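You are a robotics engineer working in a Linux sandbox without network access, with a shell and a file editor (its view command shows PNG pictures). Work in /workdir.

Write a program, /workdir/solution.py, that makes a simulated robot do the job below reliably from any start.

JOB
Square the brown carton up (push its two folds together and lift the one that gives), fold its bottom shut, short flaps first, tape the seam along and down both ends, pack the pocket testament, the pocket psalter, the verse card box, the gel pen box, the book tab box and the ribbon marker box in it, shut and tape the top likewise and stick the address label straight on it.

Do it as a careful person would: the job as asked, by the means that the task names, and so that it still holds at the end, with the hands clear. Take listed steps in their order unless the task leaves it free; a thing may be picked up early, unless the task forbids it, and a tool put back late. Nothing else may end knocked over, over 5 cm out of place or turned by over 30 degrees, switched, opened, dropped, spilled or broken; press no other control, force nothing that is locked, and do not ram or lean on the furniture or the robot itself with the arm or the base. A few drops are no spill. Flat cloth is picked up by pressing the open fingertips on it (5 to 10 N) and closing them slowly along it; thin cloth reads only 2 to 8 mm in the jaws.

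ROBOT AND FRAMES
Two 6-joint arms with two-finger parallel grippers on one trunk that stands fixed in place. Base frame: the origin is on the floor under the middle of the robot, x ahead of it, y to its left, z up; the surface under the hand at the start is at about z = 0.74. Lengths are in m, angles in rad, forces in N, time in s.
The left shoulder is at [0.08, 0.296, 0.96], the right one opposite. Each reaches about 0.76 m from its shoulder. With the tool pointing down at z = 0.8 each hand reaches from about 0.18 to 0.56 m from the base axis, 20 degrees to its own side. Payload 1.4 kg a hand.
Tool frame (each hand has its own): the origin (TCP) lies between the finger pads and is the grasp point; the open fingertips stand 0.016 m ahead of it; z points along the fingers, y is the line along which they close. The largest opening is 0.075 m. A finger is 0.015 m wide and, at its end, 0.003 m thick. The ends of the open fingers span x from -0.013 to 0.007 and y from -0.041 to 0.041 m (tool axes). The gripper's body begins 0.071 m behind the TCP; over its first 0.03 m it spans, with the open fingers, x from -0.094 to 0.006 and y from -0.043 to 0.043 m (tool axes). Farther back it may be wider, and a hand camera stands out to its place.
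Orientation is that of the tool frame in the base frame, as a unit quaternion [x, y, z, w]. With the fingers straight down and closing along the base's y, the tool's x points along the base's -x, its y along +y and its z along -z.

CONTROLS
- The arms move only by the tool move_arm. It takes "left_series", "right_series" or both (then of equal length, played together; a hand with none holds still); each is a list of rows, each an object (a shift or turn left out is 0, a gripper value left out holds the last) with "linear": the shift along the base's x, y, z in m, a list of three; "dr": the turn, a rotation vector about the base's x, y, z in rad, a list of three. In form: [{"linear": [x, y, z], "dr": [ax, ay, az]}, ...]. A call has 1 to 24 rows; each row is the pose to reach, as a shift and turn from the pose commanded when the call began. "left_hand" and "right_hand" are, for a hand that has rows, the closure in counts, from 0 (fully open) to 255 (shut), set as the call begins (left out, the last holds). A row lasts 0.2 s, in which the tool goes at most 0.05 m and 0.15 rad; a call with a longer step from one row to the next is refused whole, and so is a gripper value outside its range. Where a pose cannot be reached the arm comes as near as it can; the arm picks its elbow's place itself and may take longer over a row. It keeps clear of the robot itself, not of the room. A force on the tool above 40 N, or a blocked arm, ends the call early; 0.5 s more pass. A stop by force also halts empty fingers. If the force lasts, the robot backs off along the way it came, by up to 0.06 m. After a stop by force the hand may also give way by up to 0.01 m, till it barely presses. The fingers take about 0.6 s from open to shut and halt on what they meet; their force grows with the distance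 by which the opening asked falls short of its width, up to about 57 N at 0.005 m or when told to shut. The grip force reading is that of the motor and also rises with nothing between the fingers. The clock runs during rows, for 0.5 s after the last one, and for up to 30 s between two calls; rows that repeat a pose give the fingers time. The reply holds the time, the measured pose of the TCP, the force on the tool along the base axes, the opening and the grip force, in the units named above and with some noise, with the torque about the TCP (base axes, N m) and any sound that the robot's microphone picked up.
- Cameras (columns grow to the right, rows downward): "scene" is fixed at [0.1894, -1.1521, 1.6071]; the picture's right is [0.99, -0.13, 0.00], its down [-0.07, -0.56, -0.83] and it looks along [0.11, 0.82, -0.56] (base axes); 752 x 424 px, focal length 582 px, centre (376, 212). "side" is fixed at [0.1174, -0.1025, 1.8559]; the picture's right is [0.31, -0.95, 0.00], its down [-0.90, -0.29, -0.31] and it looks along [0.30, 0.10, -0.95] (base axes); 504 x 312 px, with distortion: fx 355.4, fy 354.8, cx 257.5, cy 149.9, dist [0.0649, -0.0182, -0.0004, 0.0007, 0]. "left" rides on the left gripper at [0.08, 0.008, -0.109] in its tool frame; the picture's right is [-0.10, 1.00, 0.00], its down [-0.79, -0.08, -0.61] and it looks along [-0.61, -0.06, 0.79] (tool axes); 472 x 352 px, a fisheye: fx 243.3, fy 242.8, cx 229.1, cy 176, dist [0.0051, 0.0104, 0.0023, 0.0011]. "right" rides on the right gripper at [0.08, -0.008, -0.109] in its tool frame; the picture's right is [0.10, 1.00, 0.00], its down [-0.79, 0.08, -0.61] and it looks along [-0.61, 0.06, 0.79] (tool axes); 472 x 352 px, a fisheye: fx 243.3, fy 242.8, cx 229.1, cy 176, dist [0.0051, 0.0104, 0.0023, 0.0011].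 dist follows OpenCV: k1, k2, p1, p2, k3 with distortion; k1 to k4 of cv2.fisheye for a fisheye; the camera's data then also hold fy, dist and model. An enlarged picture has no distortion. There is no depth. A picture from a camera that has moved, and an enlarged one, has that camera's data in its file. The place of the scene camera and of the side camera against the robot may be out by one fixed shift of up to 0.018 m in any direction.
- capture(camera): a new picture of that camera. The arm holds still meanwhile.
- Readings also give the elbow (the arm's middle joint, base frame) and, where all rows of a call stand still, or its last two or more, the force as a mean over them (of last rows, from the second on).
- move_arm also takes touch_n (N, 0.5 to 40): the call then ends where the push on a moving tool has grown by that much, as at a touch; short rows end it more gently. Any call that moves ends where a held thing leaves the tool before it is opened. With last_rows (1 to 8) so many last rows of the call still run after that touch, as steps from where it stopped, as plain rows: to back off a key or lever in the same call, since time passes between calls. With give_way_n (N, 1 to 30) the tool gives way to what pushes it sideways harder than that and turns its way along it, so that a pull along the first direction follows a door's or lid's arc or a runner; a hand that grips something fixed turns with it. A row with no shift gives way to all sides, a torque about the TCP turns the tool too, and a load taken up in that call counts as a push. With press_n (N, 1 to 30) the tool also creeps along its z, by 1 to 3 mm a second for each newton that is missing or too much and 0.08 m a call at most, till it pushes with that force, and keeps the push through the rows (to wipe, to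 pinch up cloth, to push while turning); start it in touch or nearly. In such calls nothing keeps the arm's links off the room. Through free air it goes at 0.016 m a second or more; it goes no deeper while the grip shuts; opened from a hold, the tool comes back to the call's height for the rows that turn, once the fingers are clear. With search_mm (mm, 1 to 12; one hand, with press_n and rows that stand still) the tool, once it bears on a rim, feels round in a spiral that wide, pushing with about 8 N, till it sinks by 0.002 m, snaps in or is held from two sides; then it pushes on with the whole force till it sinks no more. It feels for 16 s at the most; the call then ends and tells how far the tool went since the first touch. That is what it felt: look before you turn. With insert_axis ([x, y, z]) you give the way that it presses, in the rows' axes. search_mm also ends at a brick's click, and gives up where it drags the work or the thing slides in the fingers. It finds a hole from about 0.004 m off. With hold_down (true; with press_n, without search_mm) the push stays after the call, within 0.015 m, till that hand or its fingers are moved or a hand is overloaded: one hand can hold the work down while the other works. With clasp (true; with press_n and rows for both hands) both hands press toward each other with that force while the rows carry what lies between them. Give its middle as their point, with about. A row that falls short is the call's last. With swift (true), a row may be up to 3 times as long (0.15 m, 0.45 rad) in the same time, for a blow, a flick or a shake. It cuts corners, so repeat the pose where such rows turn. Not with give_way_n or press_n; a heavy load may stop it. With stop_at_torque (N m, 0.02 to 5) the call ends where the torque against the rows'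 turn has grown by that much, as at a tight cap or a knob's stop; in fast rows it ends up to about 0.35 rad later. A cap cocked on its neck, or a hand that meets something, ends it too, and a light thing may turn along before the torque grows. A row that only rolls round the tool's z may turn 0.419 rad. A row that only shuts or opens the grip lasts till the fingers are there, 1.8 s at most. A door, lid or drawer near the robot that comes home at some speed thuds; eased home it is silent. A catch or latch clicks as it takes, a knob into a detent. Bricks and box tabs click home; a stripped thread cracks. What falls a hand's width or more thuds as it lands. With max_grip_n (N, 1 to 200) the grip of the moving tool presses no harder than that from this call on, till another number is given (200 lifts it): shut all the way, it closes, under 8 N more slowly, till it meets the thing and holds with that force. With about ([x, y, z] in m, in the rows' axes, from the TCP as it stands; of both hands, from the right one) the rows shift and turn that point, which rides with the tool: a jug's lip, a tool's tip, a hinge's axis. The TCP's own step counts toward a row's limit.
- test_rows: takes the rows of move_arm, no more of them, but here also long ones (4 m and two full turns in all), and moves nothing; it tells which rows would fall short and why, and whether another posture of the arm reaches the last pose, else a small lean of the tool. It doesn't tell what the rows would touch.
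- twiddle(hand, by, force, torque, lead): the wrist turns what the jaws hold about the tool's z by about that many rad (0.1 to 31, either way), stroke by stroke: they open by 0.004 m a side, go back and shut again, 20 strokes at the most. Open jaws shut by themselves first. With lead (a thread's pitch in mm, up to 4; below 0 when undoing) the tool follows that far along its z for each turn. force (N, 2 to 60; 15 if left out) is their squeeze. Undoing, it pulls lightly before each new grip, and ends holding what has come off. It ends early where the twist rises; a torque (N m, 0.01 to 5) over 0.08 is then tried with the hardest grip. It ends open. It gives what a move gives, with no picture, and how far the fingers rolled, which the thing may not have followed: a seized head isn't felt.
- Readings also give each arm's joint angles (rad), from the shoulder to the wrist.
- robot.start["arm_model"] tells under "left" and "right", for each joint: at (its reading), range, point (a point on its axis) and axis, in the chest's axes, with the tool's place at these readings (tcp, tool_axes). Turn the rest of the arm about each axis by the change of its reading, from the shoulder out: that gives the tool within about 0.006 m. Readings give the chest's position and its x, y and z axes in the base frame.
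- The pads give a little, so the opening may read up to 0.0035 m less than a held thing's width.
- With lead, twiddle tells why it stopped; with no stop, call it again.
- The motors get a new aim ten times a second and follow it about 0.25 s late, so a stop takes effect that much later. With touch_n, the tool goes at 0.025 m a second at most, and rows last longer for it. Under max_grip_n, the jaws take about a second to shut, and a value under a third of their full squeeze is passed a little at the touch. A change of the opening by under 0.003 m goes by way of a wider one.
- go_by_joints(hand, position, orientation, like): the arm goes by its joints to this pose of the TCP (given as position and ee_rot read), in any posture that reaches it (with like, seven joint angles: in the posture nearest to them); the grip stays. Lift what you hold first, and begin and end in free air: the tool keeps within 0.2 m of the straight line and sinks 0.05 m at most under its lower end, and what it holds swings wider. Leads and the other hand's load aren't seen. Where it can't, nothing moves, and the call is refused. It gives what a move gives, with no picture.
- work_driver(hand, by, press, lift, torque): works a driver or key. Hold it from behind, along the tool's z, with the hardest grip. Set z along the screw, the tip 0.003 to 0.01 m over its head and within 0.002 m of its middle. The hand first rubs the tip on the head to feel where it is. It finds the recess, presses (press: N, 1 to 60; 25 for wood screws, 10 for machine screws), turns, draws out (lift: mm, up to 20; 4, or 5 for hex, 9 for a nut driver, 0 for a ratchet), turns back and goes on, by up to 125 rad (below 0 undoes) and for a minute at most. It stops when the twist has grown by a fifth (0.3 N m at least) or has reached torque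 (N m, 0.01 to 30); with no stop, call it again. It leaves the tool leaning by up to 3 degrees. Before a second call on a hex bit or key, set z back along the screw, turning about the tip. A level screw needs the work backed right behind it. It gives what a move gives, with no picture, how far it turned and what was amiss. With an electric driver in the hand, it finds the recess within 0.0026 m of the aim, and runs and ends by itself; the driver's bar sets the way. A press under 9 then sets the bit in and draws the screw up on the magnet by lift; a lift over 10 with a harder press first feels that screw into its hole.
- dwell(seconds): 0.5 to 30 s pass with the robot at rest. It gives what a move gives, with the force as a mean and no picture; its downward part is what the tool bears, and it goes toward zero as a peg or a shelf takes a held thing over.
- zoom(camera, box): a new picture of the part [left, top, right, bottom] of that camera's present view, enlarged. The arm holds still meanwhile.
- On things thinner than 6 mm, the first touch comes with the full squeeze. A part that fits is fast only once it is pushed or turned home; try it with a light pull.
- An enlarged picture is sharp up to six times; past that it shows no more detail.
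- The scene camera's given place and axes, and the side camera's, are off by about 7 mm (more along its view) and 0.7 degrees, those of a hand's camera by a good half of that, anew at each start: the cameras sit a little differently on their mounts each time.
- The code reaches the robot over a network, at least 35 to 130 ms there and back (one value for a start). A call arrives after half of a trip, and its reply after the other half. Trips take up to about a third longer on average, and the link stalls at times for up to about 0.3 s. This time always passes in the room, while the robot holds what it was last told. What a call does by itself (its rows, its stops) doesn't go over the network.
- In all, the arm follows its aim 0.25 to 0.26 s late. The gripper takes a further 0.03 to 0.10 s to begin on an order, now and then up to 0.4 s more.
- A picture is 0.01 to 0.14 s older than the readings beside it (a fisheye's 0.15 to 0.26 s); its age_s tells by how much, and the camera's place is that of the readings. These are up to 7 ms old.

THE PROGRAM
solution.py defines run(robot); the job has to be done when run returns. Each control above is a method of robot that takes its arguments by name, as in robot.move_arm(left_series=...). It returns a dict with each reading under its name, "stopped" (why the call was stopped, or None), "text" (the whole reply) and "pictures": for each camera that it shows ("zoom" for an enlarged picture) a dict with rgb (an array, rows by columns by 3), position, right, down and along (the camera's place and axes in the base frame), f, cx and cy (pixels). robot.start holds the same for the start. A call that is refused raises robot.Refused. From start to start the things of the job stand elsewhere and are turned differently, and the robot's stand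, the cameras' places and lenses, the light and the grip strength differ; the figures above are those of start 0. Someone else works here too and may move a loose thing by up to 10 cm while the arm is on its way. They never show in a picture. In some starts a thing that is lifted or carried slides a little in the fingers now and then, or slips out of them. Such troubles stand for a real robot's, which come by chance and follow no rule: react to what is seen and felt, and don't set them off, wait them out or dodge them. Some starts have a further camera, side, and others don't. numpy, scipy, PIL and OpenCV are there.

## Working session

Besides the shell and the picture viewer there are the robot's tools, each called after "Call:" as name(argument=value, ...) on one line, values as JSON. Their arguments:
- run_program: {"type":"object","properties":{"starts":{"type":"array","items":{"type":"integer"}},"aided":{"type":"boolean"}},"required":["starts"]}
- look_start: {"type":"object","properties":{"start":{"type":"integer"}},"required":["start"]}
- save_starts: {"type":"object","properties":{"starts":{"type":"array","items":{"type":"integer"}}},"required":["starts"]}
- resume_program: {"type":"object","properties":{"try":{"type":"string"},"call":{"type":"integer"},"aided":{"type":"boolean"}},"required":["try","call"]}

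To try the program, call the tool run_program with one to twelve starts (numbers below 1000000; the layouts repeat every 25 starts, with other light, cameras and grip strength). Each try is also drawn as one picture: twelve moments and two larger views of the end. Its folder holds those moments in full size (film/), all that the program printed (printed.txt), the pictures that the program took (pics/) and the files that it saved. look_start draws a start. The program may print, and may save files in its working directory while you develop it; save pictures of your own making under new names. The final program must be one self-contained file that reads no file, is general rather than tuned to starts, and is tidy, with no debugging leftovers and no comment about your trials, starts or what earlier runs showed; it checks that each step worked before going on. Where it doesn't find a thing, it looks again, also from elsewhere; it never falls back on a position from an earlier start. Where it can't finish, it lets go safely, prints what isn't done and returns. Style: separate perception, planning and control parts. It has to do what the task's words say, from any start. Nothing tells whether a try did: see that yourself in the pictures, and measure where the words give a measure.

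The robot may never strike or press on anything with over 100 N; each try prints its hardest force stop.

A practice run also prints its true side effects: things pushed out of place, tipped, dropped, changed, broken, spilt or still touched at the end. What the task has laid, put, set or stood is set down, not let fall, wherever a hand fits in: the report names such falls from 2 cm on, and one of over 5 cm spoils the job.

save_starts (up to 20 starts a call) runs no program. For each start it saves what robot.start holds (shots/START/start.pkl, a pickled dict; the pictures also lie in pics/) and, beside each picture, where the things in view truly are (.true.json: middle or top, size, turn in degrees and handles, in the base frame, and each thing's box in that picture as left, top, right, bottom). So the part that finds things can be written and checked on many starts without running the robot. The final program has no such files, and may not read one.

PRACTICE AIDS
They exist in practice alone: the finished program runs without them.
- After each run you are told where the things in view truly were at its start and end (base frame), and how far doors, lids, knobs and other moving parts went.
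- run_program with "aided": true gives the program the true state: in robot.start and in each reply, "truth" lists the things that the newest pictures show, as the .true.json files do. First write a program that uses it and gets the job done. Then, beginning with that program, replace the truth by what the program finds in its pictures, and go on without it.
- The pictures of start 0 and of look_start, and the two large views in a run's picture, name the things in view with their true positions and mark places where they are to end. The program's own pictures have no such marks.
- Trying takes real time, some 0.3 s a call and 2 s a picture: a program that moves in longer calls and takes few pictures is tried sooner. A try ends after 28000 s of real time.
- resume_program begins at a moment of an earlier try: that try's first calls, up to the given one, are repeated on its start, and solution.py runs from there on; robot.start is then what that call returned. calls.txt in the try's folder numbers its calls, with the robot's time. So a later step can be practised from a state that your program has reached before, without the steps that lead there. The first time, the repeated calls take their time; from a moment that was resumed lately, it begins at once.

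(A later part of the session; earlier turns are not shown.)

```bash
cd /workdir; cat src/40_perception.py src/42_fitting.py
```

```text
# ======================================================================================
# Perception
# ======================================================================================

def tool_reading(reply, hand):
    T = shift(reply[f"{hand}_position"])
    T[:3, :3] = Rotation.from_quat(reply[f"{hand}_ee_rot"]).as_matrix()
    return T


def camera_reading(picture):
    T = shift(picture["position"])
    axes = np.column_stack([picture["right"], picture["down"], picture["along"]])
    T[:3, :3] = Rotation.from_matrix(axes).as_matrix()
    return T


class Camera:
    """A hand's camera. Only its enlarged pictures are used, since they have no distortion."""

    def __init__(self, start, hand):
        picture = start["pictures"][hand]
        self.hand = hand
        self.mount = inverse(tool_reading(start, hand)) @ camera_reading(picture)
        self.focal, self.centre = picture["f"], np.array([picture["cx"], picture["cy"]])
        self.size = np.array(picture["rgb"].shape[1::-1])
        self.grey = None

    def box(self, world, target, radius):
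        """The part of the fisheye's view that shows a ball round the target."""
        x, y, z = spot = place(inverse(world.tool(self.hand) @ self.mount), [target])[0]
        middle = self.centre + self.focal * np.arctan2(np.hypot(x, y), z) * unit(spot[:2])
        middle = np.clip(middle, 20, self.size - 20)
        half = self.focal * np.arctan2(radius, norm(spot))
        return np.clip([middle - half, middle + half], 0, self.size).astype(int).ravel().tolist()

    def view(self, world, picture):
        view = View(world, self, picture)
        self.grey = view.grey
        return view


def grey_of(chroma, light, guess):
    """The colour cast: the chroma of the table, which is bluer than all the card and wood."""
    samples = chroma[light > np.median(light)][::7]
    if guess is None:
        warmth = samples.sum(1)
        guess = np.median(samples[warmth < np.percentile(warmth, 40)], 0)
    for reach in (0.15, 0.1, 0.07, 0.05):
        near = samples[norm(samples - guess) < reach]
        guess = near.mean(0) if len(near) > 200 else guess
    return guess


# Hue (degrees) and saturation ranges in the plane of log(red / green) and log(green / blue).
COLOURS = {"card": (47, 75, 0.2, 3.0), "tape": (50, 75, 0.55, 3.0), "red": (-12, 22, 0.4, 3.0),
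           "orange": (46, 66, 0.6, 3.0), "maroon": (-19, 12, 0.4, 3.0), "pink": (-46, -19, 0.22, 0.8),
           "purple": (-90, -52, 0.26, 3.0), "blue": (-135, -95, 0.3, 3.0), "green": (120, 180, 0.25, 3.0)}


class View:
    """A picture: from where it was taken, its colours, and where the robot hides things in it."""

    def __init__(self, world, camera, picture):
        arm = world.arms[camera.hand]
        self.hand, self.mount = camera.hand, camera.mount
        self.q = arm.solve(camera_reading(picture) @ inverse(camera.mount))[0]
        self.sag = arm.sag(self.q)
        self.pose = self.pose_on(arm)
        self.focal, self.centre = picture["f"], np.array([picture["cx"], picture["cy"]]) - 0.5
        self.rgb = cv2.GaussianBlur(picture["rgb"].astype(np.float32), (0, 0), 0.8)
        chroma, light = -np.diff(np.log(self.rgb + 4), axis=-1), self.rgb.mean(-1)
        self.grey = grey_of(chroma, light, camera.grey)
        self.chroma = chroma - self.grey
        self.rgb *= np.exp(np.cumsum(np.r_[0, self.grey])).astype(np.float32)
        self.light = light / np.median(light[(norm(self.chroma) < 0.1) & (light > np.median(light))])
        self.clear = 1 - self.robot_mask(world)
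        self.shades = {}

    def pose_on(self, arm):
        return arm.tool(self.q, self.sag) @ self.mount @ arm.camera_twist

    def project(self, points, pose=None):
        local = place(inverse(self.pose if pose is None else pose), points)
        return self.centre + self.focal * local[..., :2] / np.maximum(local[..., 2:], 0.01)

    def blank(self):
        return np.zeros(self.rgb.shape[:2], np.float32)

    def mask(self, solids):
        mask = self.blank()
        for solid in solids:
            hull = cv2.convexHull(np.int32(16 * self.project(corners_of(solid))))
            cv2.fillConvexPoly(mask, hull, 1.0, shift=4)
        return mask

    def disregard(self, solids):
        """Leave out of all fits what these solids cover."""
        near = [s for s in solids if place(inverse(self.pose), corners_of(s))[:, 2].min() > 0.02]
        self.clear *= 1 - self.mask([s._replace(half=s.half + 0.008) for s in near])
        return self

    def robot_mask(self, world):
        rows, columns = np.indices(self.rgb.shape[:2])
        rays = vec(columns - self.centre[0], rows - self.centre[1], self.focal) @ self.pose[:3, :3].T
        rim = corners_of(STAND[0])[-1] - origin(self.pose)
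        mask = np.float32(rays[..., 0] * rim[2] > rays[..., 2] * rim[0])
        for hand, arm in world.arms.items():
            own = hand == self.hand
            q = self.q if own else arm.solve(world.aim[hand])[0]
            balls = arm.balls(q + arm.sag(q), world.opening[hand])
            radii = BALL_RADIUS + (0.004 if own else 0.01)
            ahead = place(inverse(self.pose), balls)[:, 2] > radii + 0.015
            for link, finger in set(zip(BALL_LINK[ahead], BALL_FINGER[ahead])):
                part = ahead & (BALL_LINK == link) & (BALL_FINGER == finger)
                skin = balls[part, None] + radii[part, None, None] * unit(UNIT_DRUM[::3] * (1, 1, 0.4))
                cv2.fillConvexPoly(mask, cv2.convexHull(np.int32(self.project(skin.reshape(-1, 3)))), 1.0)
        return mask

    def shade(self, colour):
        """1 where the picture has that colour, else 0."""
        if colour not in self.shades:
            self.shades[colour] = np.float32(self.coloured(colour))
        return self.shades[colour]

    def coloured(self, colour):
        saturation = norm(self.chroma)
        if colour == "white":
            paper = np.uint8((saturation < 0.15) & (self.light > 0.75))
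            return cv2.morphologyEx(paper, cv2.MORPH_CLOSE, np.ones((7, 7)))
        if colour == "slate":
            return (saturation < 0.25) & (self.light < 0.6)
        first, last, least, most = COLOURS[colour]
        hue = np.degrees(np.arctan2(self.chroma[..., 1], self.chroma[..., 0]))
        tinged = ((hue - first) % 360 < last - first) & (saturation > 0.1) & (saturation < most)
        strong = tinged & (saturation > least)
        return cover_print(strong, tinged) if any(colour in item for item in ITEMS.values()) else strong


def cover_print(strong, tinged):
    """The patches of strong colour, with their thin pale margins and the print that these enclose."""
    broad = cv2.dilate(cv2.erode(np.uint8(tinged & ~strong), np.ones((7, 7))), np.ones((13, 13)))
    patches = cv2.connectedComponents(np.uint8(strong | (tinged & (broad == 0))))[1]
    found = np.uint8(np.isin(patches, patches[strong]))
    for patch in cv2.findContours(found, cv2.RETR_EXTERNAL, cv2.CHAIN_APPROX_SIMPLE)[0]:
        cv2.fillConvexPoly(found, cv2.convexHull(patch), 1)
    return found


def sample(image, pixels):
    """An image's values at pixels (rows x columns x 2); 0 outside it."""
    return cv2.remap(image, np.float32(np.clip(pixels, -9, 9999)), None, cv2.INTER_LINEAR)
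def search(views, model, guess, reach, spin):
    """The pose on the table, near the guess, at which model(pose) best covers its colours."""
    rims = {}
    for solid in model(np.eye(4)):
        if solid.colour:
            u = np.linspace(-1, 1, 5)
            rim = UNIT_DRUM[30::4] if solid.form == "drum" else np.vstack(
                [vec(u, -1, 1), vec(u, 1, 1), vec([-1, 1], 0, 1)])
            inner = place(solid.pose, rim * np.maximum(solid.half - 0.002, 0))
            rims[solid.colour] = np.vstack([rims.get(solid.colour, np.zeros((0, 3))), inner])
    points = np.vstack(list(rims.values()))
    middle = points.mean(0) * (1, 1, 0)
    outward = 0.012 + 0.1 * norm(points - middle).max()

    def pose(trials):
        return guess @ shift(middle + trials * (1, 1, 0)) @ Rz(trials[..., 2]) @ shift(-middle)

    def score(trials):
        total, poses = 0.0, pose(trials)
        for view in views:
            for colour, inner in rims.items():
                outer = inner + outward * unit((inner - inner.mean(0)) * (1, 1, 0))
                vote = (view.shade(colour) - 0.4) * view.clear
                total += (sample(vote, view.project(place(poses, inner))).sum(1)
                          - 0.5 * sample(view.shade(colour), view.project(place(poses, outer))).sum(1))
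        return total

    random, limit = np.random.default_rng(0), np.array([reach, reach, spin])
    trials = random.uniform(-limit, limit, (1 + int(80 * reach), 1000, 3))
    leads = np.vstack(trials)[np.argsort(np.hstack([score(batch) for batch in trials]))[-50:]]
    for spread in (0.015, 0.01, 0.007, 0.005, 0.003, 0.002):
        steps = random.normal(0, spread * np.array([1, 1, 20 / outward]), (15, *leads.shape))
        trials = np.clip([leads, *(leads + steps)], -limit, limit)
        scores = score(np.vstack(trials)).reshape(len(trials), -1)
        leads = trials[scores.argmax(0), np.arange(len(leads))]
    return pose(leads[scores.max(0).argmax()])


# Points of a model's outline, as weights of its corners, with the edges found for them.
Edges = namedtuple("Edges", "weights pixels normals sought")


def all_corners(solids):
    return np.concatenate([corners_of(solid) for solid in solids])


def outline(view, solids, colour):
    """The points at which that colour should end in the view, and the directions out of it."""
    corners = all_corners(solids)
    pixels, basis = view.project(corners), np.eye(len(corners))
    weights, normals, first = [], [], 0
    for solid in solids:
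        own = first + np.arange(len(corners_of(solid)))
        first = own[-1] + 1
        if solid.colour != colour:
            continue
        if solid.form == "sheet":       # its rim is dark, so only the face in view counts
            own = own[4:] if place(inverse(solid.pose), [origin(view.pose)])[0, 2] > 0 else own[:4]
        ring = own[cv2.convexHull(np.float32(pixels[own]), returnPoints=False)[:, 0]]
        for a, b in zip(ring, np.roll(ring, -1)):
            count = int(min(norm(pixels[b] - pixels[a]) / 5 + 0.5, norm(corners[b] - corners[a]) / 0.005))
            share = (np.arange(count)[:, None] + 0.5) / max(count, 1)
            weights.append((1 - share) * basis[a] + share * basis[b])
            normals.append(np.tile(unit(pixels[b] - pixels[a])[::-1] * (1, -1), (count, 1)))
    weights, normals = np.vstack(weights), np.vstack(normals)
    probes = view.project(weights @ corners)[None] + np.array([-5, 2, 4, 7])[:, None, None] * normals
    faces = [s._replace(half=s.half * (1, 1, s.form != "sheet")) for s in solids if s.colour == colour]
    free = (sample(view.mask(faces), probes[2:]).max(0) < 0.5) & (sample(view.clear, probes).min(0) > 0.5)
    return weights[free], normals[free]


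def find_edges(view, solids, reach):
    """Look across the model's outline, up to reach pixels far, for where its colours do end."""
    corners, found, sought = all_corners(solids), [], 0
    across = np.arange(-reach - 4, reach + 4.1, 0.5)
    for colour in {solid.colour for solid in solids} - {None}:
        weights, normals = outline(view, solids, colour)
        if not len(weights):
            continue
        lines = view.project(weights @ corners)[:, None] + across[:, None] * normals[:, None]
        sums = np.cumsum(sample(view.shade(colour), lines), 1)
        drop = (2 * sums[:, 8:-8] - sums[:, 2:-14] - sums[:, 14:-2]) / 6
        rows, best = np.arange(len(lines)), (drop - 0.15 * np.abs(across[8:-8]) / reach).argmax(1)
        window = lines[rows[:, None], best[:, None] + np.arange(2, 16)]
        rgb = sample(view.rgb, window)
        strength = rgb.mean(-1) if colour == "white" else np.ptp(rgb, axis=-1)
        slope = np.maximum(-np.diff(strength), 1e-3)[..., None] ** 2
        pixels = (slope * (window[:, 1:] + window[:, :-1]) / 2).sum(1) / slope.sum(1)
        good = (drop[rows, best] > 0.5) & (sample(view.clear, window).min(1) > 0.5)
        found.append((weights[good], pixels[good], normals[good]))
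        sought += len(lines)
    nothing = (np.zeros((0, len(corners))), np.zeros((0, 2)), np.zeros((0, 2)))
    return Edges(*(np.vstack(column) for column in zip(nothing, *found)), sought)


def misfit(view, edges, corners, pose=None):
    return ((view.project(edges.weights @ corners, pose) - edges.pixels) * edges.normals).sum(1)


def refine(views, model, spread, reaches=(12, 6, 4)):
    """The small changes x for which model(x) fits the edges, and the share of them that agree."""
    x = np.zeros(len(spread))
    for reach in reaches:
        edges = [find_edges(view, model(x), reach) for view in views]

        def residuals(x):
            corners = all_corners(model(x))
            return np.concatenate([misfit(*pair, corners) for pair in zip(views, edges)] + [x / spread])

        fit = least_squares(residuals, x, x_scale=spread, loss="cauchy", f_scale=reach / 4, max_nfev=15)
        x = fit.x
    return x, (np.abs(fit.fun[:-len(x)]) < 3).sum() / max(sum(e.sought for e in edges), 25)


def nudged(pose, x):
    return pose @ at(x[0], x[1]) @ Rz(x[2])


def locate(views, model, guess, reach, spin):
    """The pose of a rigid thing that lies on the table, and how well it fits (0 to 1)."""
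    pose = search(views, model, guess, reach, spin)
    x, quality = refine(views, lambda x: model(nudged(pose, x)), [0.01, 0.01, 5])
    return nudged(pose, x), quality


def coverage(views, solids):
    """The solid angles of the solids' pictures that have their colour, and that have not."""
    areas = np.zeros(2)
    for view in views:
        for colour in {solid.colour for solid in solids} - {None}:
            mask = view.mask([solid for solid in solids if solid.colour == colour]) * view.clear
            right = (mask * view.shade(colour)).sum()
            areas += np.array([right, mask.sum() - right]) / view.focal ** 2
    return areas


def agreement(views, solids):
    return coverage(views, solids) @ (1, -1)


def fit_carton(views, guess, reach):
    """The carton's pose and angles near those guessed, and how well they fit."""
    ground = search(views, lambda ground: replace(guess, ground=ground).solids(), guess.ground, reach, 25)

    def varied(x):
        carton = replace(guess, ground=nudged(ground, x), wall=guess.wall + x[3])
        return carton.with_upper_flaps(*(carton.upper_flaps + x[4:])) if len(x) > 4 else carton

    spread = [0.01, 0.01, 5, 3] + [2] * 4 * (guess.tumbles % 2)
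    x, quality = refine(views, lambda x: varied(x).solids(), spread, (20, 10, 5))
    return varied(x), quality


def fit_hold(views, tool, guess):
    """How the tool holds the gun, and how well that fits."""
    def model(hold):
        return gun_solids(tool @ inverse(gun_grip(*hold)), "card")      # gloss makes the roll pale

    trials = [guess + (pitch, along, 0) for pitch in range(-40, 31, 4) for along in (-0.015, 0, 0.015)]
    hold = max(trials, key=lambda trial: agreement(views, model(trial)))
    x, quality = refine(views, lambda x: model(hold + x), [3, 0.004, 0.002])
    return hold + x, quality


def taped_shares(views, carton):
    """For each part of the strip in view, the share of its length at which tape is seen.

    The glossy tape has no fixed colour, but at both its edges it differs from the card.
    """
    u, mouth, shares = np.linspace(0, 1, 14), carton.mouth, {}
    parts = {"left end": (vec(0, END_WALL, -0.008 - 0.035 * u), vec(y=1)),
             "seam": (vec(0, (2 * u - 1) * (END_WALL - 0.009), 0), vec(z=1)),
             "right end": (vec(0, -END_WALL, -0.008 - 0.035 * u), vec(y=-1))}
    for name, (line, normal) in parts.items():
        points, taped = place(mouth, line[:, None] + vec(np.linspace(-0.05, 0.05, 51))), []
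        for view in views:
            if unit(origin(view.pose) - points.mean((0, 1))) @ rotate(mouth, normal) > 0.4:
                tone = np.log(cv2.blur(sample(view.rgb, view.project(points)), (3, 1)) + 4)
                tone = np.concatenate([np.diff(tone), 0.3 * tone[..., :1]], -1)
                edge = norm(tone[:, 7:] - tone[:, :-7]) > 0.06
                taped.append((edge[:, 24:] & edge[:, :-24]).any(1))
        if taped:
            shares[name] = np.any(taped, 0).mean()
    return shares


def flat_solids(ground):
    """The upper layer of the flat carton, and what sticks out of the lower one."""
    solids = Carton(ground).solids()
    return solids[3:9] + [flap._replace(pose=flap.pose @ at(y=0.033), half=flap.half - vec(y=0.039))
                          for flap in solids[1:3]]


def calibrate(views, guess):
    """Both arms' errors and the flat carton's pose, such that all views of it agree."""
    spread = np.r_[Arm.ERROR_SPREAD, Arm.ERROR_SPREAD, 0.1, 0.1, 20]

    def unpack(x):
        return {"left": Arm("left", x[:18]), "right": Arm("right", x[18:36])}, nudged(guess, x[36:])

    def residuals(x):
        arms, ground = unpack(x)
        corners = all_corners(flat_solids(ground))
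        misfits = np.concatenate([misfit(view, found, corners, view.pose_on(arms[view.hand]))
                                  for view, found in zip(views, edges)])
        return np.r_[0.3 * misfits / (1 + (4 * misfits / reach) ** 2) ** 0.4, x / spread]

    x = np.zeros(len(spread))
    grounds = [search([view], flat_solids, guess, 0.07, 15) for view in views]
    for reach in (25, 14, 7, 4, 3):
        edges = [find_edges(view, flat_solids(ground), reach) for view, ground in zip(views, grounds)]
        x = least_squares(residuals, x, x_scale=spread, max_nfev=8).x
        arms, ground = unpack(x)
        grounds = [ground] * len(views)
        for view in views:
            view.pose = view.pose_on(arms[view.hand])
    corners = all_corners(flat_solids(ground))
    qualities = [(np.abs(misfit(view, found, corners)) < 2).sum() / max(found.sought, 25)
                 for view, found in zip(views, edges)]
    return arms, ground, np.array(qualities)
```

```bash
cd /workdir; cat src/45_scout.py src/60_control.py; cat dev/rig.py
```

```text
class Scout:
    """Leads the hand cameras to where they see a thing, and enters what they find in the world."""

    FOUND = 0.4         # the least share of a model's outline that must be seen

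    def __init__(self, control):
        self.control, self.world = control, control.world
        self.cameras = {hand: Camera(control.robot.start, hand) for hand in HANDS}

    def glance(self, hand, target, radius):
        """A view of a ball round the target, from where the hand is."""
        camera = self.cameras[hand]
        return camera.view(self.world, self.control.zoom(hand, camera.box(self.world, target, radius)))

    def look(self, hand, target, radius, *stance):
        self.control.begin(plan_look(self.world, hand, target, *stance))
        return self.glance(hand, target, radius)

    def stayed(self, solids, hands):
        """Whether a thing is still where it was, as the hands that have come close see it."""
        corners = all_corners(solids)
        middle = corners.mean(0)
        views = [self.glance(hand, middle, norm(corners - middle).max() + 0.04) for hand in hands]
        x, quality = refine(views, lambda x: [s._replace(pose=at(*x) @ s.pose) for s in solids],
                            [0.01, 0.01], (20, 10))
        return quality > self.FOUND and norm(x) < 0.006

    # ---- the first look round ----

    def survey(self):
        self.calibrate()
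        world = self.world
        x, y, _ = origin(world.carton.ground)
        world.zone = (min(x - 0.06, 0.37), x + 0.06, y - 0.125, y - 0.01)
        world.gun = on_table(x + 0.14, y - 0.4) @ at(z=GUN_HALF_WIDTH)
        world.feeder = on_table(x, y - 0.5) @ at(z=LABEL_HEIGHT)
        self.find_gun()
        self.find_label()
        world.gun_home = world.gun
        self.control.stand_back("right")
        self.overview(ITEMS)

    def calibrate(self):
        """Find the flat carton, and from many views of it the errors of both arms."""
        world = self.world
        table, sheet = fixed_solids(Carton(on_table(0.36, 0.03)))
        table = table._replace(pose=at(z=0.06) @ table.pose)        # with what is not yet known on it
        world.fixed = [table, sheet]
        wide = [self.look(hand, vec(0.43, y, TABLE), 0.4, 0.4, 20) for hand, y in (("right", -0.3), ("left", 0.2))]
        ground = search(wide, flat_solids, on_table(0.41, 0.03), 0.2, 40)
        world.fixed = [table, fixed_solids(Carton(ground))[1]]
        middle, views = origin(ground @ at(y=-HALF_WIDTH)), []
        for hand, s in SIDE.items():
            for distance, tilt, swing, roll in CALIBRATION_LOOKS:
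                with suppress(Setback):
                    views.append(self.look(hand, middle, 0.27, distance, tilt, s * swing, s * roll))
        arms, ground, qualities = calibrate(views, ground)
        require(np.sum(qualities > 0.3) >= 15, "the views of the flat carton disagree")
        world.arms, world.carton = arms, Carton(ground)
        world.fixed = fixed_solids(world.carton)

    # ---- the carton ----

    def carton_views(self):
        """Two views of the carton, with the hands out of the way."""
        world, middle = self.world, origin(self.world.carton.middle)
        self.control.stand_back()
        views = [self.glance("left", middle, 0.3)]
        views.append(self.glance("right", middle, 0.3) if world.hold is None else
                     self.look("left", middle, 0.3, 0.36, 60, -40))
        others = [s for name, group in world.obstacles().items() if name in ("gun", *world.items) for s in group]
        others += [s._replace(pose=world.tool(hand) @ s.pose) for hand, load in world.load.items() for s in load]
        return [view.disregard(others) for view in views]

    def find_carton(self, *states):
        """See where the carton is and in which of the states; gives the views."""
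        states, views = states or [self.world.carton], self.carton_views()
        for reach in (0.04, 0.14):
            fits = [fit_carton(views, state, reach) for state in states]
            carton, quality = max(fits, key=lambda fit: agreement(views, fit[0].solids()))
            if quality > self.FOUND:
                self.world.carton = carton
                return views
        raise Setback("the carton is not to be seen")

    def bare_parts(self, views):
        """The parts of the upper end that are seen to lack tape."""
        return {part for part, share in taped_shares(views, self.world.carton).items() if share < 0.9}

    # ---- the gun and the label ----

    STANCES = ((0.33, 20), (0.4, 35, 30), (0.4, 35, -30))

    def find_gun(self):
        world = self.world
        for stance in self.STANCES:
            view = self.look("right", origin(world.gun @ at(-0.14, 0.05)), stance[0] - 0.06, *stance)
            gun, quality = locate([view], gun_solids, world.gun, 0.15, 50)
            if quality > self.FOUND:
                world.gun = gun
                return
        raise Setback("the tape gun is not to be seen")

    def find_hold(self):
        """See how the gun sits in the right hand."""
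        world, control = self.world, self.control
        control.begin(plan_show_gun(world))
        middle = origin(world.tool("right") @ inverse(gun_grip(*world.hold)) @ at(-0.12, 0.05))
        views = [self.look("left", middle, 0.22, 0.3, tilt, swing) for tilt, swing in ((60, -30), (70, 10))]
        hold, quality = fit_hold(views, control.tool("right"), world.hold)
        require(quality > self.FOUND / 2, "the tape gun is not to be seen in the hand")
        world.hold_gun(hold)

    def find_label(self):
        world = self.world
        for stance in self.STANCES:
            views = [self.look("right", origin(world.feeder), stance[0] - 0.13, *stance)]
            rough = search(views, lambda at: label_solids(at) + feeder_solids(at), world.feeder, 0.15, 30)
            label, quality = locate(views, label_solids, rough, 0.012, 6)
            if quality > self.FOUND:
                world.feeder = label
                return
        raise Setback("the label is not to be seen on its feeder")

    def label_on_carton(self):
        """The label's pose in the frame of the carton's top, or None."""
        mouth = self.world.carton.mouth
        for stance in self.STANCES:
            view = self.look("left", origin(mouth), 0.17, *stance)
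            label, quality = locate([view], label_solids, mouth @ Rz(90), 0.06, 60)
            if quality > self.FOUND:
                return inverse(mouth) @ label
        return None

    # ---- the goods ----

    def overview(self, names):
        """Find goods anywhere on the left half of the table."""
        views, missing = [], set(names)
        for looks in ([(0.33, 0.28, 10, 0), (0.58, 0.28, 35, 0)], [(0.6, 0.15, 35, -25), (0.4, 0.45, 25, 20)]):
            for x, y, tilt, swing in looks if missing else ():
                views.append(self.look("left", vec(x, y, TABLE), 0.3, 0.38, tilt, swing))
                views[-1].disregard(self.world.carton.solids())
            for name in sorted(missing):
                ground, quality = locate(views, partial(item_solids, name), on_table(0.48, 0.28), 0.3, 90)
                right, wrong = coverage(views, item_solids(name, ground))
                if quality > self.FOUND or (quality > 0.1 and right > 2 * wrong):
                    self.world.items[name] = ground
                    missing.remove(name)
        require(not missing, f"not to be seen: {', '.join(missing)}")

    def find_item(self, name):
        world = self.world
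        for swing in (0, 25):
            view = self.look("left", origin(world.items[name]), 0.17, 0.3, 25, swing)
            ground, quality = locate([view.disregard(world.carton.solids())], partial(item_solids, name),
                                     world.items[name], 0.12, 90)
            if quality > self.FOUND:
                world.items[name] = ground
                return
            self.overview([name])
        raise Setback(f"the {name} is not to be seen clearly")

    def sees_packed(self, name, berth):
        """Whether the left hand, from over the carton, sees the item in it."""
        views, model = [self.glance("left", origin(berth), 0.13)], partial(item_solids, name)
        right, wrong = coverage(views, model(search(views, model, berth, 0.04, 30)))
        return right > 0.5 * wrong
# ======================================================================================
# Control
# ======================================================================================

class Control:
    """Plays moves on the robot and keeps the latest readings."""

    ROWS = 24
    LEAST_ROOM = -0.7       # the covering balls are this much more cautious than need be

    def __init__(self, robot, world):
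        self.robot, self.world = robot, world
        self.reply = robot.start
        self.heard = []
        for hand in HANDS:
            world.aim[hand] = self.reading(hand)

    def reading(self, hand):
        return tool_reading(self.reply, hand)

    def tool(self, hand):
        """Where the tool truly is, as far as the readings tell."""
        return self.world.arms[hand].true(self.reading(hand))

    def tip(self, hand):
        return origin(self.tool(hand) @ inverse(FROM_TIP))

    def width(self, hand):
        return self.reply[f"{hand}_gripper_width"]

    def wait(self, seconds):
        self.reply = self.robot.dwell(seconds=seconds)

    def zoom(self, hand, box):
        self.wait(0.5)      # pictures lag behind the readings
        return self.robot.zoom(camera=hand, box=box)["pictures"]["zoom"]

    def play(self, *moves, **options):
        """Play moves one after the other; a stop or a row that falls short is a setback."""
        self.heard = []
        for move in moves:
            arms, aim = self.world.arms, self.world.aim
            spin = min(0.13, 0.04 + 3 * move.step)
            true = subdivide({hand: path(self.world.tool(hand), poses)
                              for hand, poses in move.paths.items()}, move.step, spin)
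            rows = subdivide({hand: path(aim[hand], arms[hand].reading(poses[1:]))
                              for hand, poses in true.items()}, 0.048, 0.145)
            rows = {hand: path(poses[1:], *[poses[-1]] * move.rest) for hand, poses in rows.items()}
            self.world.opening.update(move.opening)
            closures = {f"{hand}_hand": int(round(255 * (1 - opening / FULL_OPENING)))
                        for hand, opening in move.opening.items()}
            for first in range(0, max(map(len, rows.values())), self.ROWS):
                batch = {hand: poses[first:first + self.ROWS] for hand, poses in rows.items()}
                self.send(batch, {**closures, **options})

    def send(self, rows, options):
        series = {}
        for hand, poses in rows.items():
            steps = zip(*difference(self.world.aim[hand], poses))
            series[f"{hand}_series"] = [{"linear": move.tolist(), "dr": spin.tolist()}
                                        for move, spin in steps]
        try:
            self.reply = self.robot.move_arm(**series, **options)
        except self.robot.Refused as refusal:
            raise Setback(refusal) from refusal
        lines = self.reply["text"].splitlines()
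        for line in lines:
            if line.startswith("heard:"):
                self.heard += line[len("heard:"):].replace(",", " ").split()
        trouble = self.reply["stopped"] or next((l for l in lines if "out of reach" in l), None)
        for hand, poses in rows.items():
            self.world.aim[hand] = self.reading(hand) if trouble else poses[-1]
        if trouble:
            raise Setback(trouble)

    def grip(self, hand, force=200):
        """Shut the fingers with at most that force; gives the width of what they hold."""
        still = Move({hand: self.world.tool(hand)}, rest=5, opening={hand: 0.0})
        self.play(still, max_grip_n=force)
        self.world.opening[hand] = self.width(hand)
        return self.width(hand)

    def release(self, hand, opening):
        self.play(Move({hand: self.world.tool(hand)}, rest=2, opening={hand: opening}),
                  max_grip_n=200)
        self.world.load.pop(hand, None)

    def go(self, move):
        """Bring the hands to the poses of a move, one after the other, through free air."""
        waiting = list(move.paths)
        for rounds_left in (1, 0):
            for hand in list(waiting):
                own = move.of(hand)
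                way = Planner(self.world).route(hand, path(own.paths[hand])[0], own.opening.get(hand, 0))
                if way is not None:
                    self.play(Move({hand: way}, 0.048, opening=own.opening))
                    waiting.remove(hand)
            require(not waiting or (rounds_left and len(waiting) < len(move.paths)), "a hand has no free way")

    def begin(self, plan):
        """Go to the start of a manoeuvre; gives its other moves."""
        require(plan.room > self.LEAST_ROOM, "there is no room for the hands")
        moves = dict(plan.moves)
        self.go(moves.pop("hover"))
        return moves

    def stand_back(self, *hands):
        for hand in hands or HANDS:
            self.begin(plan_stand_back(self.world, hand))

    def withdraw(self):
        """After a setback, draw each hand that is near something back and up."""
        for hand in HANDS:
            tool = self.world.tool(hand)
            if Planner(self.world).clearance(hand) < 0.03:
                back = tool @ at(z=0 if hand in self.world.load else -0.03)
                with suppress(Setback):
                    self.play(Move({hand: at(z=[0.01, 0.07]) @ back}, 0.015))
"""dev wrapper: call counting, snapshots, logging, truth-backed perception"""
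import sys;sys.path.insert(0,'/workdir/dev')
import sol,pickle,glob,time,traceback
from sol import *
from fake import explain,fmt
class Proxy:
    def __init__(s,robot,n=0):
        s.r=robot;s.n=n;s.start=robot.start;s.Refused=robot.Refused;s.truth={};s.seen={};s.note(robot.start)
        if 'left_position' not in s.start: s.start=s.dwell(seconds=.5)
    def note(s,r):
        if r.get('truth'): s.seen={t['name']:t for t in r['truth']};s.truth.update(s.seen)
    def __getattr__(s,k):
        def f(**kw):
            r=getattr(s.r,k)(**kw);s.n+=1;s.note(r);return r
        return f
    def state(s,only=None):
        o=[]
        for n,t in sorted(s.seen.items()):
            if 'now' in t:
                if min(abs(t['now']),abs(t['now']-90))>2.5 and 'back wall' not in n and 'right wall' not in n:o.append(''.join(a[0] for a in n.split()[2:4])+f"={t['now']:.0f}")
            elif n in('brown carton',only) or (n=='red tape gun' and JOB[0].world.hold is None):o.append(f"{n.split()[-1]}{t['centre']} y{t['yaw']} t{t['tilt']}")
        return ' '.join(o)
NAMES={};OPT=dict(shots=(),verbose=True)
_tune=Planner.tune
def tune(self,build,*a,**k):
    t=time.time();p=_tune(self,build,*a,**k);n=build.__qualname__.split('.')[0][5:]
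    for key,m in p.moves.items(): m.label=f'{n}.{key}'
    if (p.room<.9 or (n!='look' and OPT['verbose'])) and not (n=='pick' and (a==(0,) or p.room<-1)): print(f' plan {n} {p.room:.2f} {time.time()-t:.1f}s',fmt(p.values),explain(self,p.moves,min(.9,p.room+.1)))
    return p
Planner.tune=tune
def roller(c):
    j=JOB[0]
    if j.world.hold is None:return ' TIP'+''.join(str(np.round(place(inverse(j.world.carton.mouth),[c.tip(h)])[0]*1e3).astype(int)) for h in HANDS) if OPT.get('tips') else ''
    G=c.tool('right')@inverse(gun_grip(*j.world.hold));M=inverse(j.world.carton.mouth)@G;t=c.robot.seen.get('red tape gun')
    return f" ROLL{np.round(origin(M)*1e3).astype(int)} t{np.degrees(np.arctan2(M[1,0],-M[2,0])):.0f}"+(f" d{np.round((origin(j.S@shift(t['centre']))-origin(G@at(-.1415,.0505)))*1e3).astype(int)}" if t and hasattr(j,'S') else '')
_play=Control.play
def play(self,*moves,**o):
    heard=[]
    for m in moves:
        lab=getattr(m,'label',None);self.ROWS=OPT.get('trace',{}).get(lab,24)
        try:_play(self,m,**o)
        finally:
            heard+=self.heard
            if (lab or o or self.heard) and OPT['verbose']:
                s=''
                for h in m.paths:
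                    e=origin(self.tool(h))-origin(path(m.paths[h])[-1]);s+=f" {h[0]}:e{np.round(e*1e3).astype(int)} F{np.round(self.reply[h+'_ft_force']).astype(int)}"+(f" w={self.width(h)}" if o else '')
                print(f"  #{self.robot.n} {self.reply['time']:.0f}s {lab}{s}{roller(self)}",''.join(h[0] for h in self.heard).upper(),'|',self.robot.state(OPT.get('item')))
            self.heard=heard
        if lab in OPT['shots']: JOB[0].shot(lab)
        if lab in OPT.get('side_shots',()): JOB[0].shot(lab,cam='side')
Control.play=play
_of=Move.of
def of(m,h):
    n=_of(m,h)
    if hasattr(m,'label'):n.label=m.label
    return n
Move.of=of
_send=Control.send
def send(self,rows,o):
    _send(self,rows,o)
    if self.ROWS<24:
        print('     .',*[f"{h[0]}:e{np.round((origin(self.reading(h))-origin(rows[h][-1]))*1e3).astype(int)} F{np.round(self.reply[h+'_ft_force']).astype(int)}" for h in rows],roller(self),''.join(h[0] for h in self.heard).upper(),self.robot.state(OPT.get('item')))
        if OPT.get('film'):JOB[0].shot('t')
Control.send=send
JOB=[None]
def err(A,B,m=360):return '%d,%d,%d'%(*((origin(A)-origin(B))[:2]*1e3).round(),round((heading(A)-heading(B)+m/2)%m-m/2))
def true_carton(T,tumbles):
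    t=T['brown carton'];g=on_table(*t['centre'][:2],(t['yaw']+180)%180-90)@at([0,1,0,-1][tumbles]*HALF_WIDTH)
    f=lambda e:tuple(T.get(f'brown carton {w} {e} flap',{}).get('now',-1) for w in('front','left','back','right'))
    return Carton(getattr(JOB[0],'S',np.eye(4))@g,tumbles,T['brown carton left wall']['now'],f('bottom'),f('top'))
def cs(c):return f"t{c.tumbles} w{c.wall:.0f}"+(' '+'/'.join('%.0f'%a for a in c.upper_flaps) if c.tumbles%2 else '')
Q=[]
def spy(name,show):
    f=getattr(sol,name)
    def g(*a,**k):r=f(*a,**k);Q.append(show(r));return r
    setattr(sol,name,g)
spy('refine',lambda r:'%.2f'%r[1]+('@%.0f'%(1e3*norm(r[0])) if len(r[0])==2 else ''));spy('calibrate',lambda r:'%d views min %.2f med %.2f'%(len(r[2]),r[2].min(),np.median(r[2])));spy('taped_shares',lambda r:fmt({k[0]:v for k,v in r.items()}))
class Eyes(Scout):
    pics=[];depth=0
    def glance(s,h,X,r):
        c=s.cameras[h];p=s.control.zoom(h,c.box(s.world,X,r));s.pics.append(dict(pic=p,cam=pickle.dumps(c),world=pickle.dumps(s.world)));return c.view(s.world,p)
    def compare(s,name,a,r):
        w=s.world;R=s.control.robot;T=R.truth;j=JOB[0]
        if name=='calibrate':
            if T:j.S=np.eye(4);j.S=w.carton.ground@inverse(true_carton(T,0).ground)
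            return err(w.carton.ground,np.eye(4))+' J '+str(np.degrees([a.errors[3:6] for a in w.arms.values()]).round().astype(int).ravel())
        S=getattr(j,'S',np.eye(4));P=lambda n,yaw=90:S@shift(T[n]['centre'])@Rz(T[n]['yaw']+yaw)
        if name=='find_carton':
            o=f"{err(w.carton.ground,np.eye(4))} {cs(w.carton)}"
            if T:
                t=T['brown carton'];k=[c.tumbles for c in a or[w.carton] if (abs(t['tilt']-90)<30)==c.tumbles%2];c=true_carton(T,(k or[w.carton.tumbles])[0]);o+=f" true {err(w.carton.ground,c.ground)} {cs(c)}"
                if OPT.get('lean') and(r is None or c.tumbles!=w.carton.tumbles or norm(origin(c.ground)-origin(w.carton.ground))>.008 or abs(c.wall-w.carton.wall)>6 or c.tumbles%2 and np.abs(np.subtract(c.upper_flaps,w.carton.upper_flaps)).max()>25):
                    w.carton=c;o+=' LEANED'
            return o
        if name=='find_gun':return 'home '+err(w.gun,w.gun if w.gun_home is None else w.gun_home)+(' true '+err(w.gun,P('red tape gun',0)@at(.1415,-.0505)) if 'red tape gun' in T else '')
        if name=='find_hold':
            G=s.control.tool('right')@inverse(gun_grip(*w.hold));t=R.seen.get('red tape gun')
            return '%.0f %.0f %.0f'%tuple(w.hold*(1,1e3,1e3))+(f" true {((origin(G@at(-.1415,.0505))-origin(P('red tape gun')))*1e3).round()} tilt {np.degrees(np.arccos(abs(G[2,2]))):.0f}/{t['tilt']} yaw {heading(G):.0f}/{t['yaw']}" if t else '')
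        if name=='find_label':return err(w.feeder,P('address label')) if 'address label' in T else ''
        if name=='overview':return ' '.join(err(g,P(n),180) for n,g in w.items.items() if n in T)
        if name=='find_item':OPT['item']=a[0];return err(w.items[a[0]],np.eye(4),180)+(' true '+err(w.items[a[0]],P(a[0]),180) if a[0] in T else '')
        if name=='label_on_carton':return None if r is None else err(r,Rz(90))
        return r
def logged(name):
    def g(s,*a,**k):
        r=e=None;t=time.process_time();n=len(s.pics);before=pickle.dumps(s.world);del Q[:]
        try:r=getattr(Scout,name)(s,*a,**k)
        except Setback as x:e=x
        R=s.control.robot;o=s.compare(name,a,r);j=JOB[0]
        print(f'  {"?" if e else "*"}{R.n} {name} {o} q',*Q,f'{time.process_time()-t:.0f}s');del Q[:]
        if s.pics[n:]:pickle.dump(dict(pics=s.pics[n:],args=a,truth=R.truth,S=getattr(j,'S',None),before=before,after=pickle.dumps(s.world),reply={k:v for k,v in s.control.reply.items() if k!='pictures'}),open(f'see_{R.n:04d}_{name}.pkl','wb'))
        del s.pics[n:]
        if OPT.get('lean'):
            if name in('stayed','sees_packed'):return True
            if name=='bare_parts':return set()
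            if name=='find_carton' and e:return []
        if e:raise e
        return r
    setattr(Eyes,name,g)
for n in('calibrate','stayed','find_carton','bare_parts','find_gun','find_hold','find_label','label_on_carton','overview','find_item','sees_packed'):logged(n)
class Dev(Job):
    k=0
    def __init__(s,robot):Job.__init__(s,robot);s.scout=Eyes.__new__(Eyes);s.scout.control,s.scout.world=s.control,s.world
    def shot(s,name,X=None,r=.25,cam=None):
        cam=cam or OPT.get('cam','scene');R=s.control.robot
        if cam=='side' and 'side' not in OPT: OPT['side']=R.capture(camera='side')['pictures']['side']
        p=s.scene_data if cam=='scene' else OPT['side'];H,W=p['rgb'].shape[:2];X=origin(s.world.carton.mouth) if X is None else X
        c=(X-p['position'])@np.c_[p['right'],p['down'],p['along']];u=np.array([p['cx'],p['cy']])+p['f']*c[:2]/c[2];r=r*p['f']/c[2]
        z=R.zoom(camera=cam,box=[int(max(0,u[0]-r)),int(max(0,u[1]-r*.8)),int(min(W-1,u[0]+r)),int(min(H-1,u[1]+r*.8))])['pictures']['zoom']
        s.k+=1;cv2.imwrite(f'v{s.k:02d}_{name}.png',z['rgb'][:,:,::-1]);return z
_withdraw=Control.withdraw
def withdraw(c):
    if c.world.carton:JOB[0].shot(f'setback{c.robot.n}',r=.4)
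    _withdraw(c)
Control.withdraw=withdraw
def run(robot,src=None,step=0,upto=99,tries=None,**opt):
    OPT.update(opt);R=Proxy(robot);sys.stdout=open('log.txt','w',buffering=1)
    job=JOB[0]=Dev(R)
    if tries:Dev.TRIES=tries
    if src:
        n,truth,job.scout.cameras,st=pickle.load(open(glob.glob(f'/workdir/runs/{src}/snap{step:02d}.pkl')[0],'rb'))
        R.n+=n;R.truth={**truth,**R.truth} if R.truth else {};job.world.__dict__.update(st.pop('world').__dict__);job.__dict__.update(st);job.k=0
    else: job.scene_data=robot.start['pictures']['scene'];Scout.__init__(job.scout,job.control)
    S=job.steps()
    for i in range(step,len(S)+1):
        pickle.dump((R.n,R.truth,job.scout.cameras,{k:v for k,v in job.__dict__.items() if k not in('control','scout','views')}),open(f'snap{i:02d}.pkl','wb'))
        print(f"== step {i} call {R.n} {job.control.reply['time']:.0f}s cpu {time.process_time():.0f}",S[i][0] if i<len(S) else 'end')
        if i>upto or i==len(S):
            if OPT.get('end'):job.shot('end',cam=OPT['end'])
            break
        try:
            if not job.attempt(*S[i]):print('FAIL gave up');job.give_up();break
        except Exception: print('FAIL',[f'{f.name}:{f.lineno}' for f in traceback.extract_tb(sys.exc_info()[2])][1:],repr(sys.exc_info()[1]));break
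    return job
```

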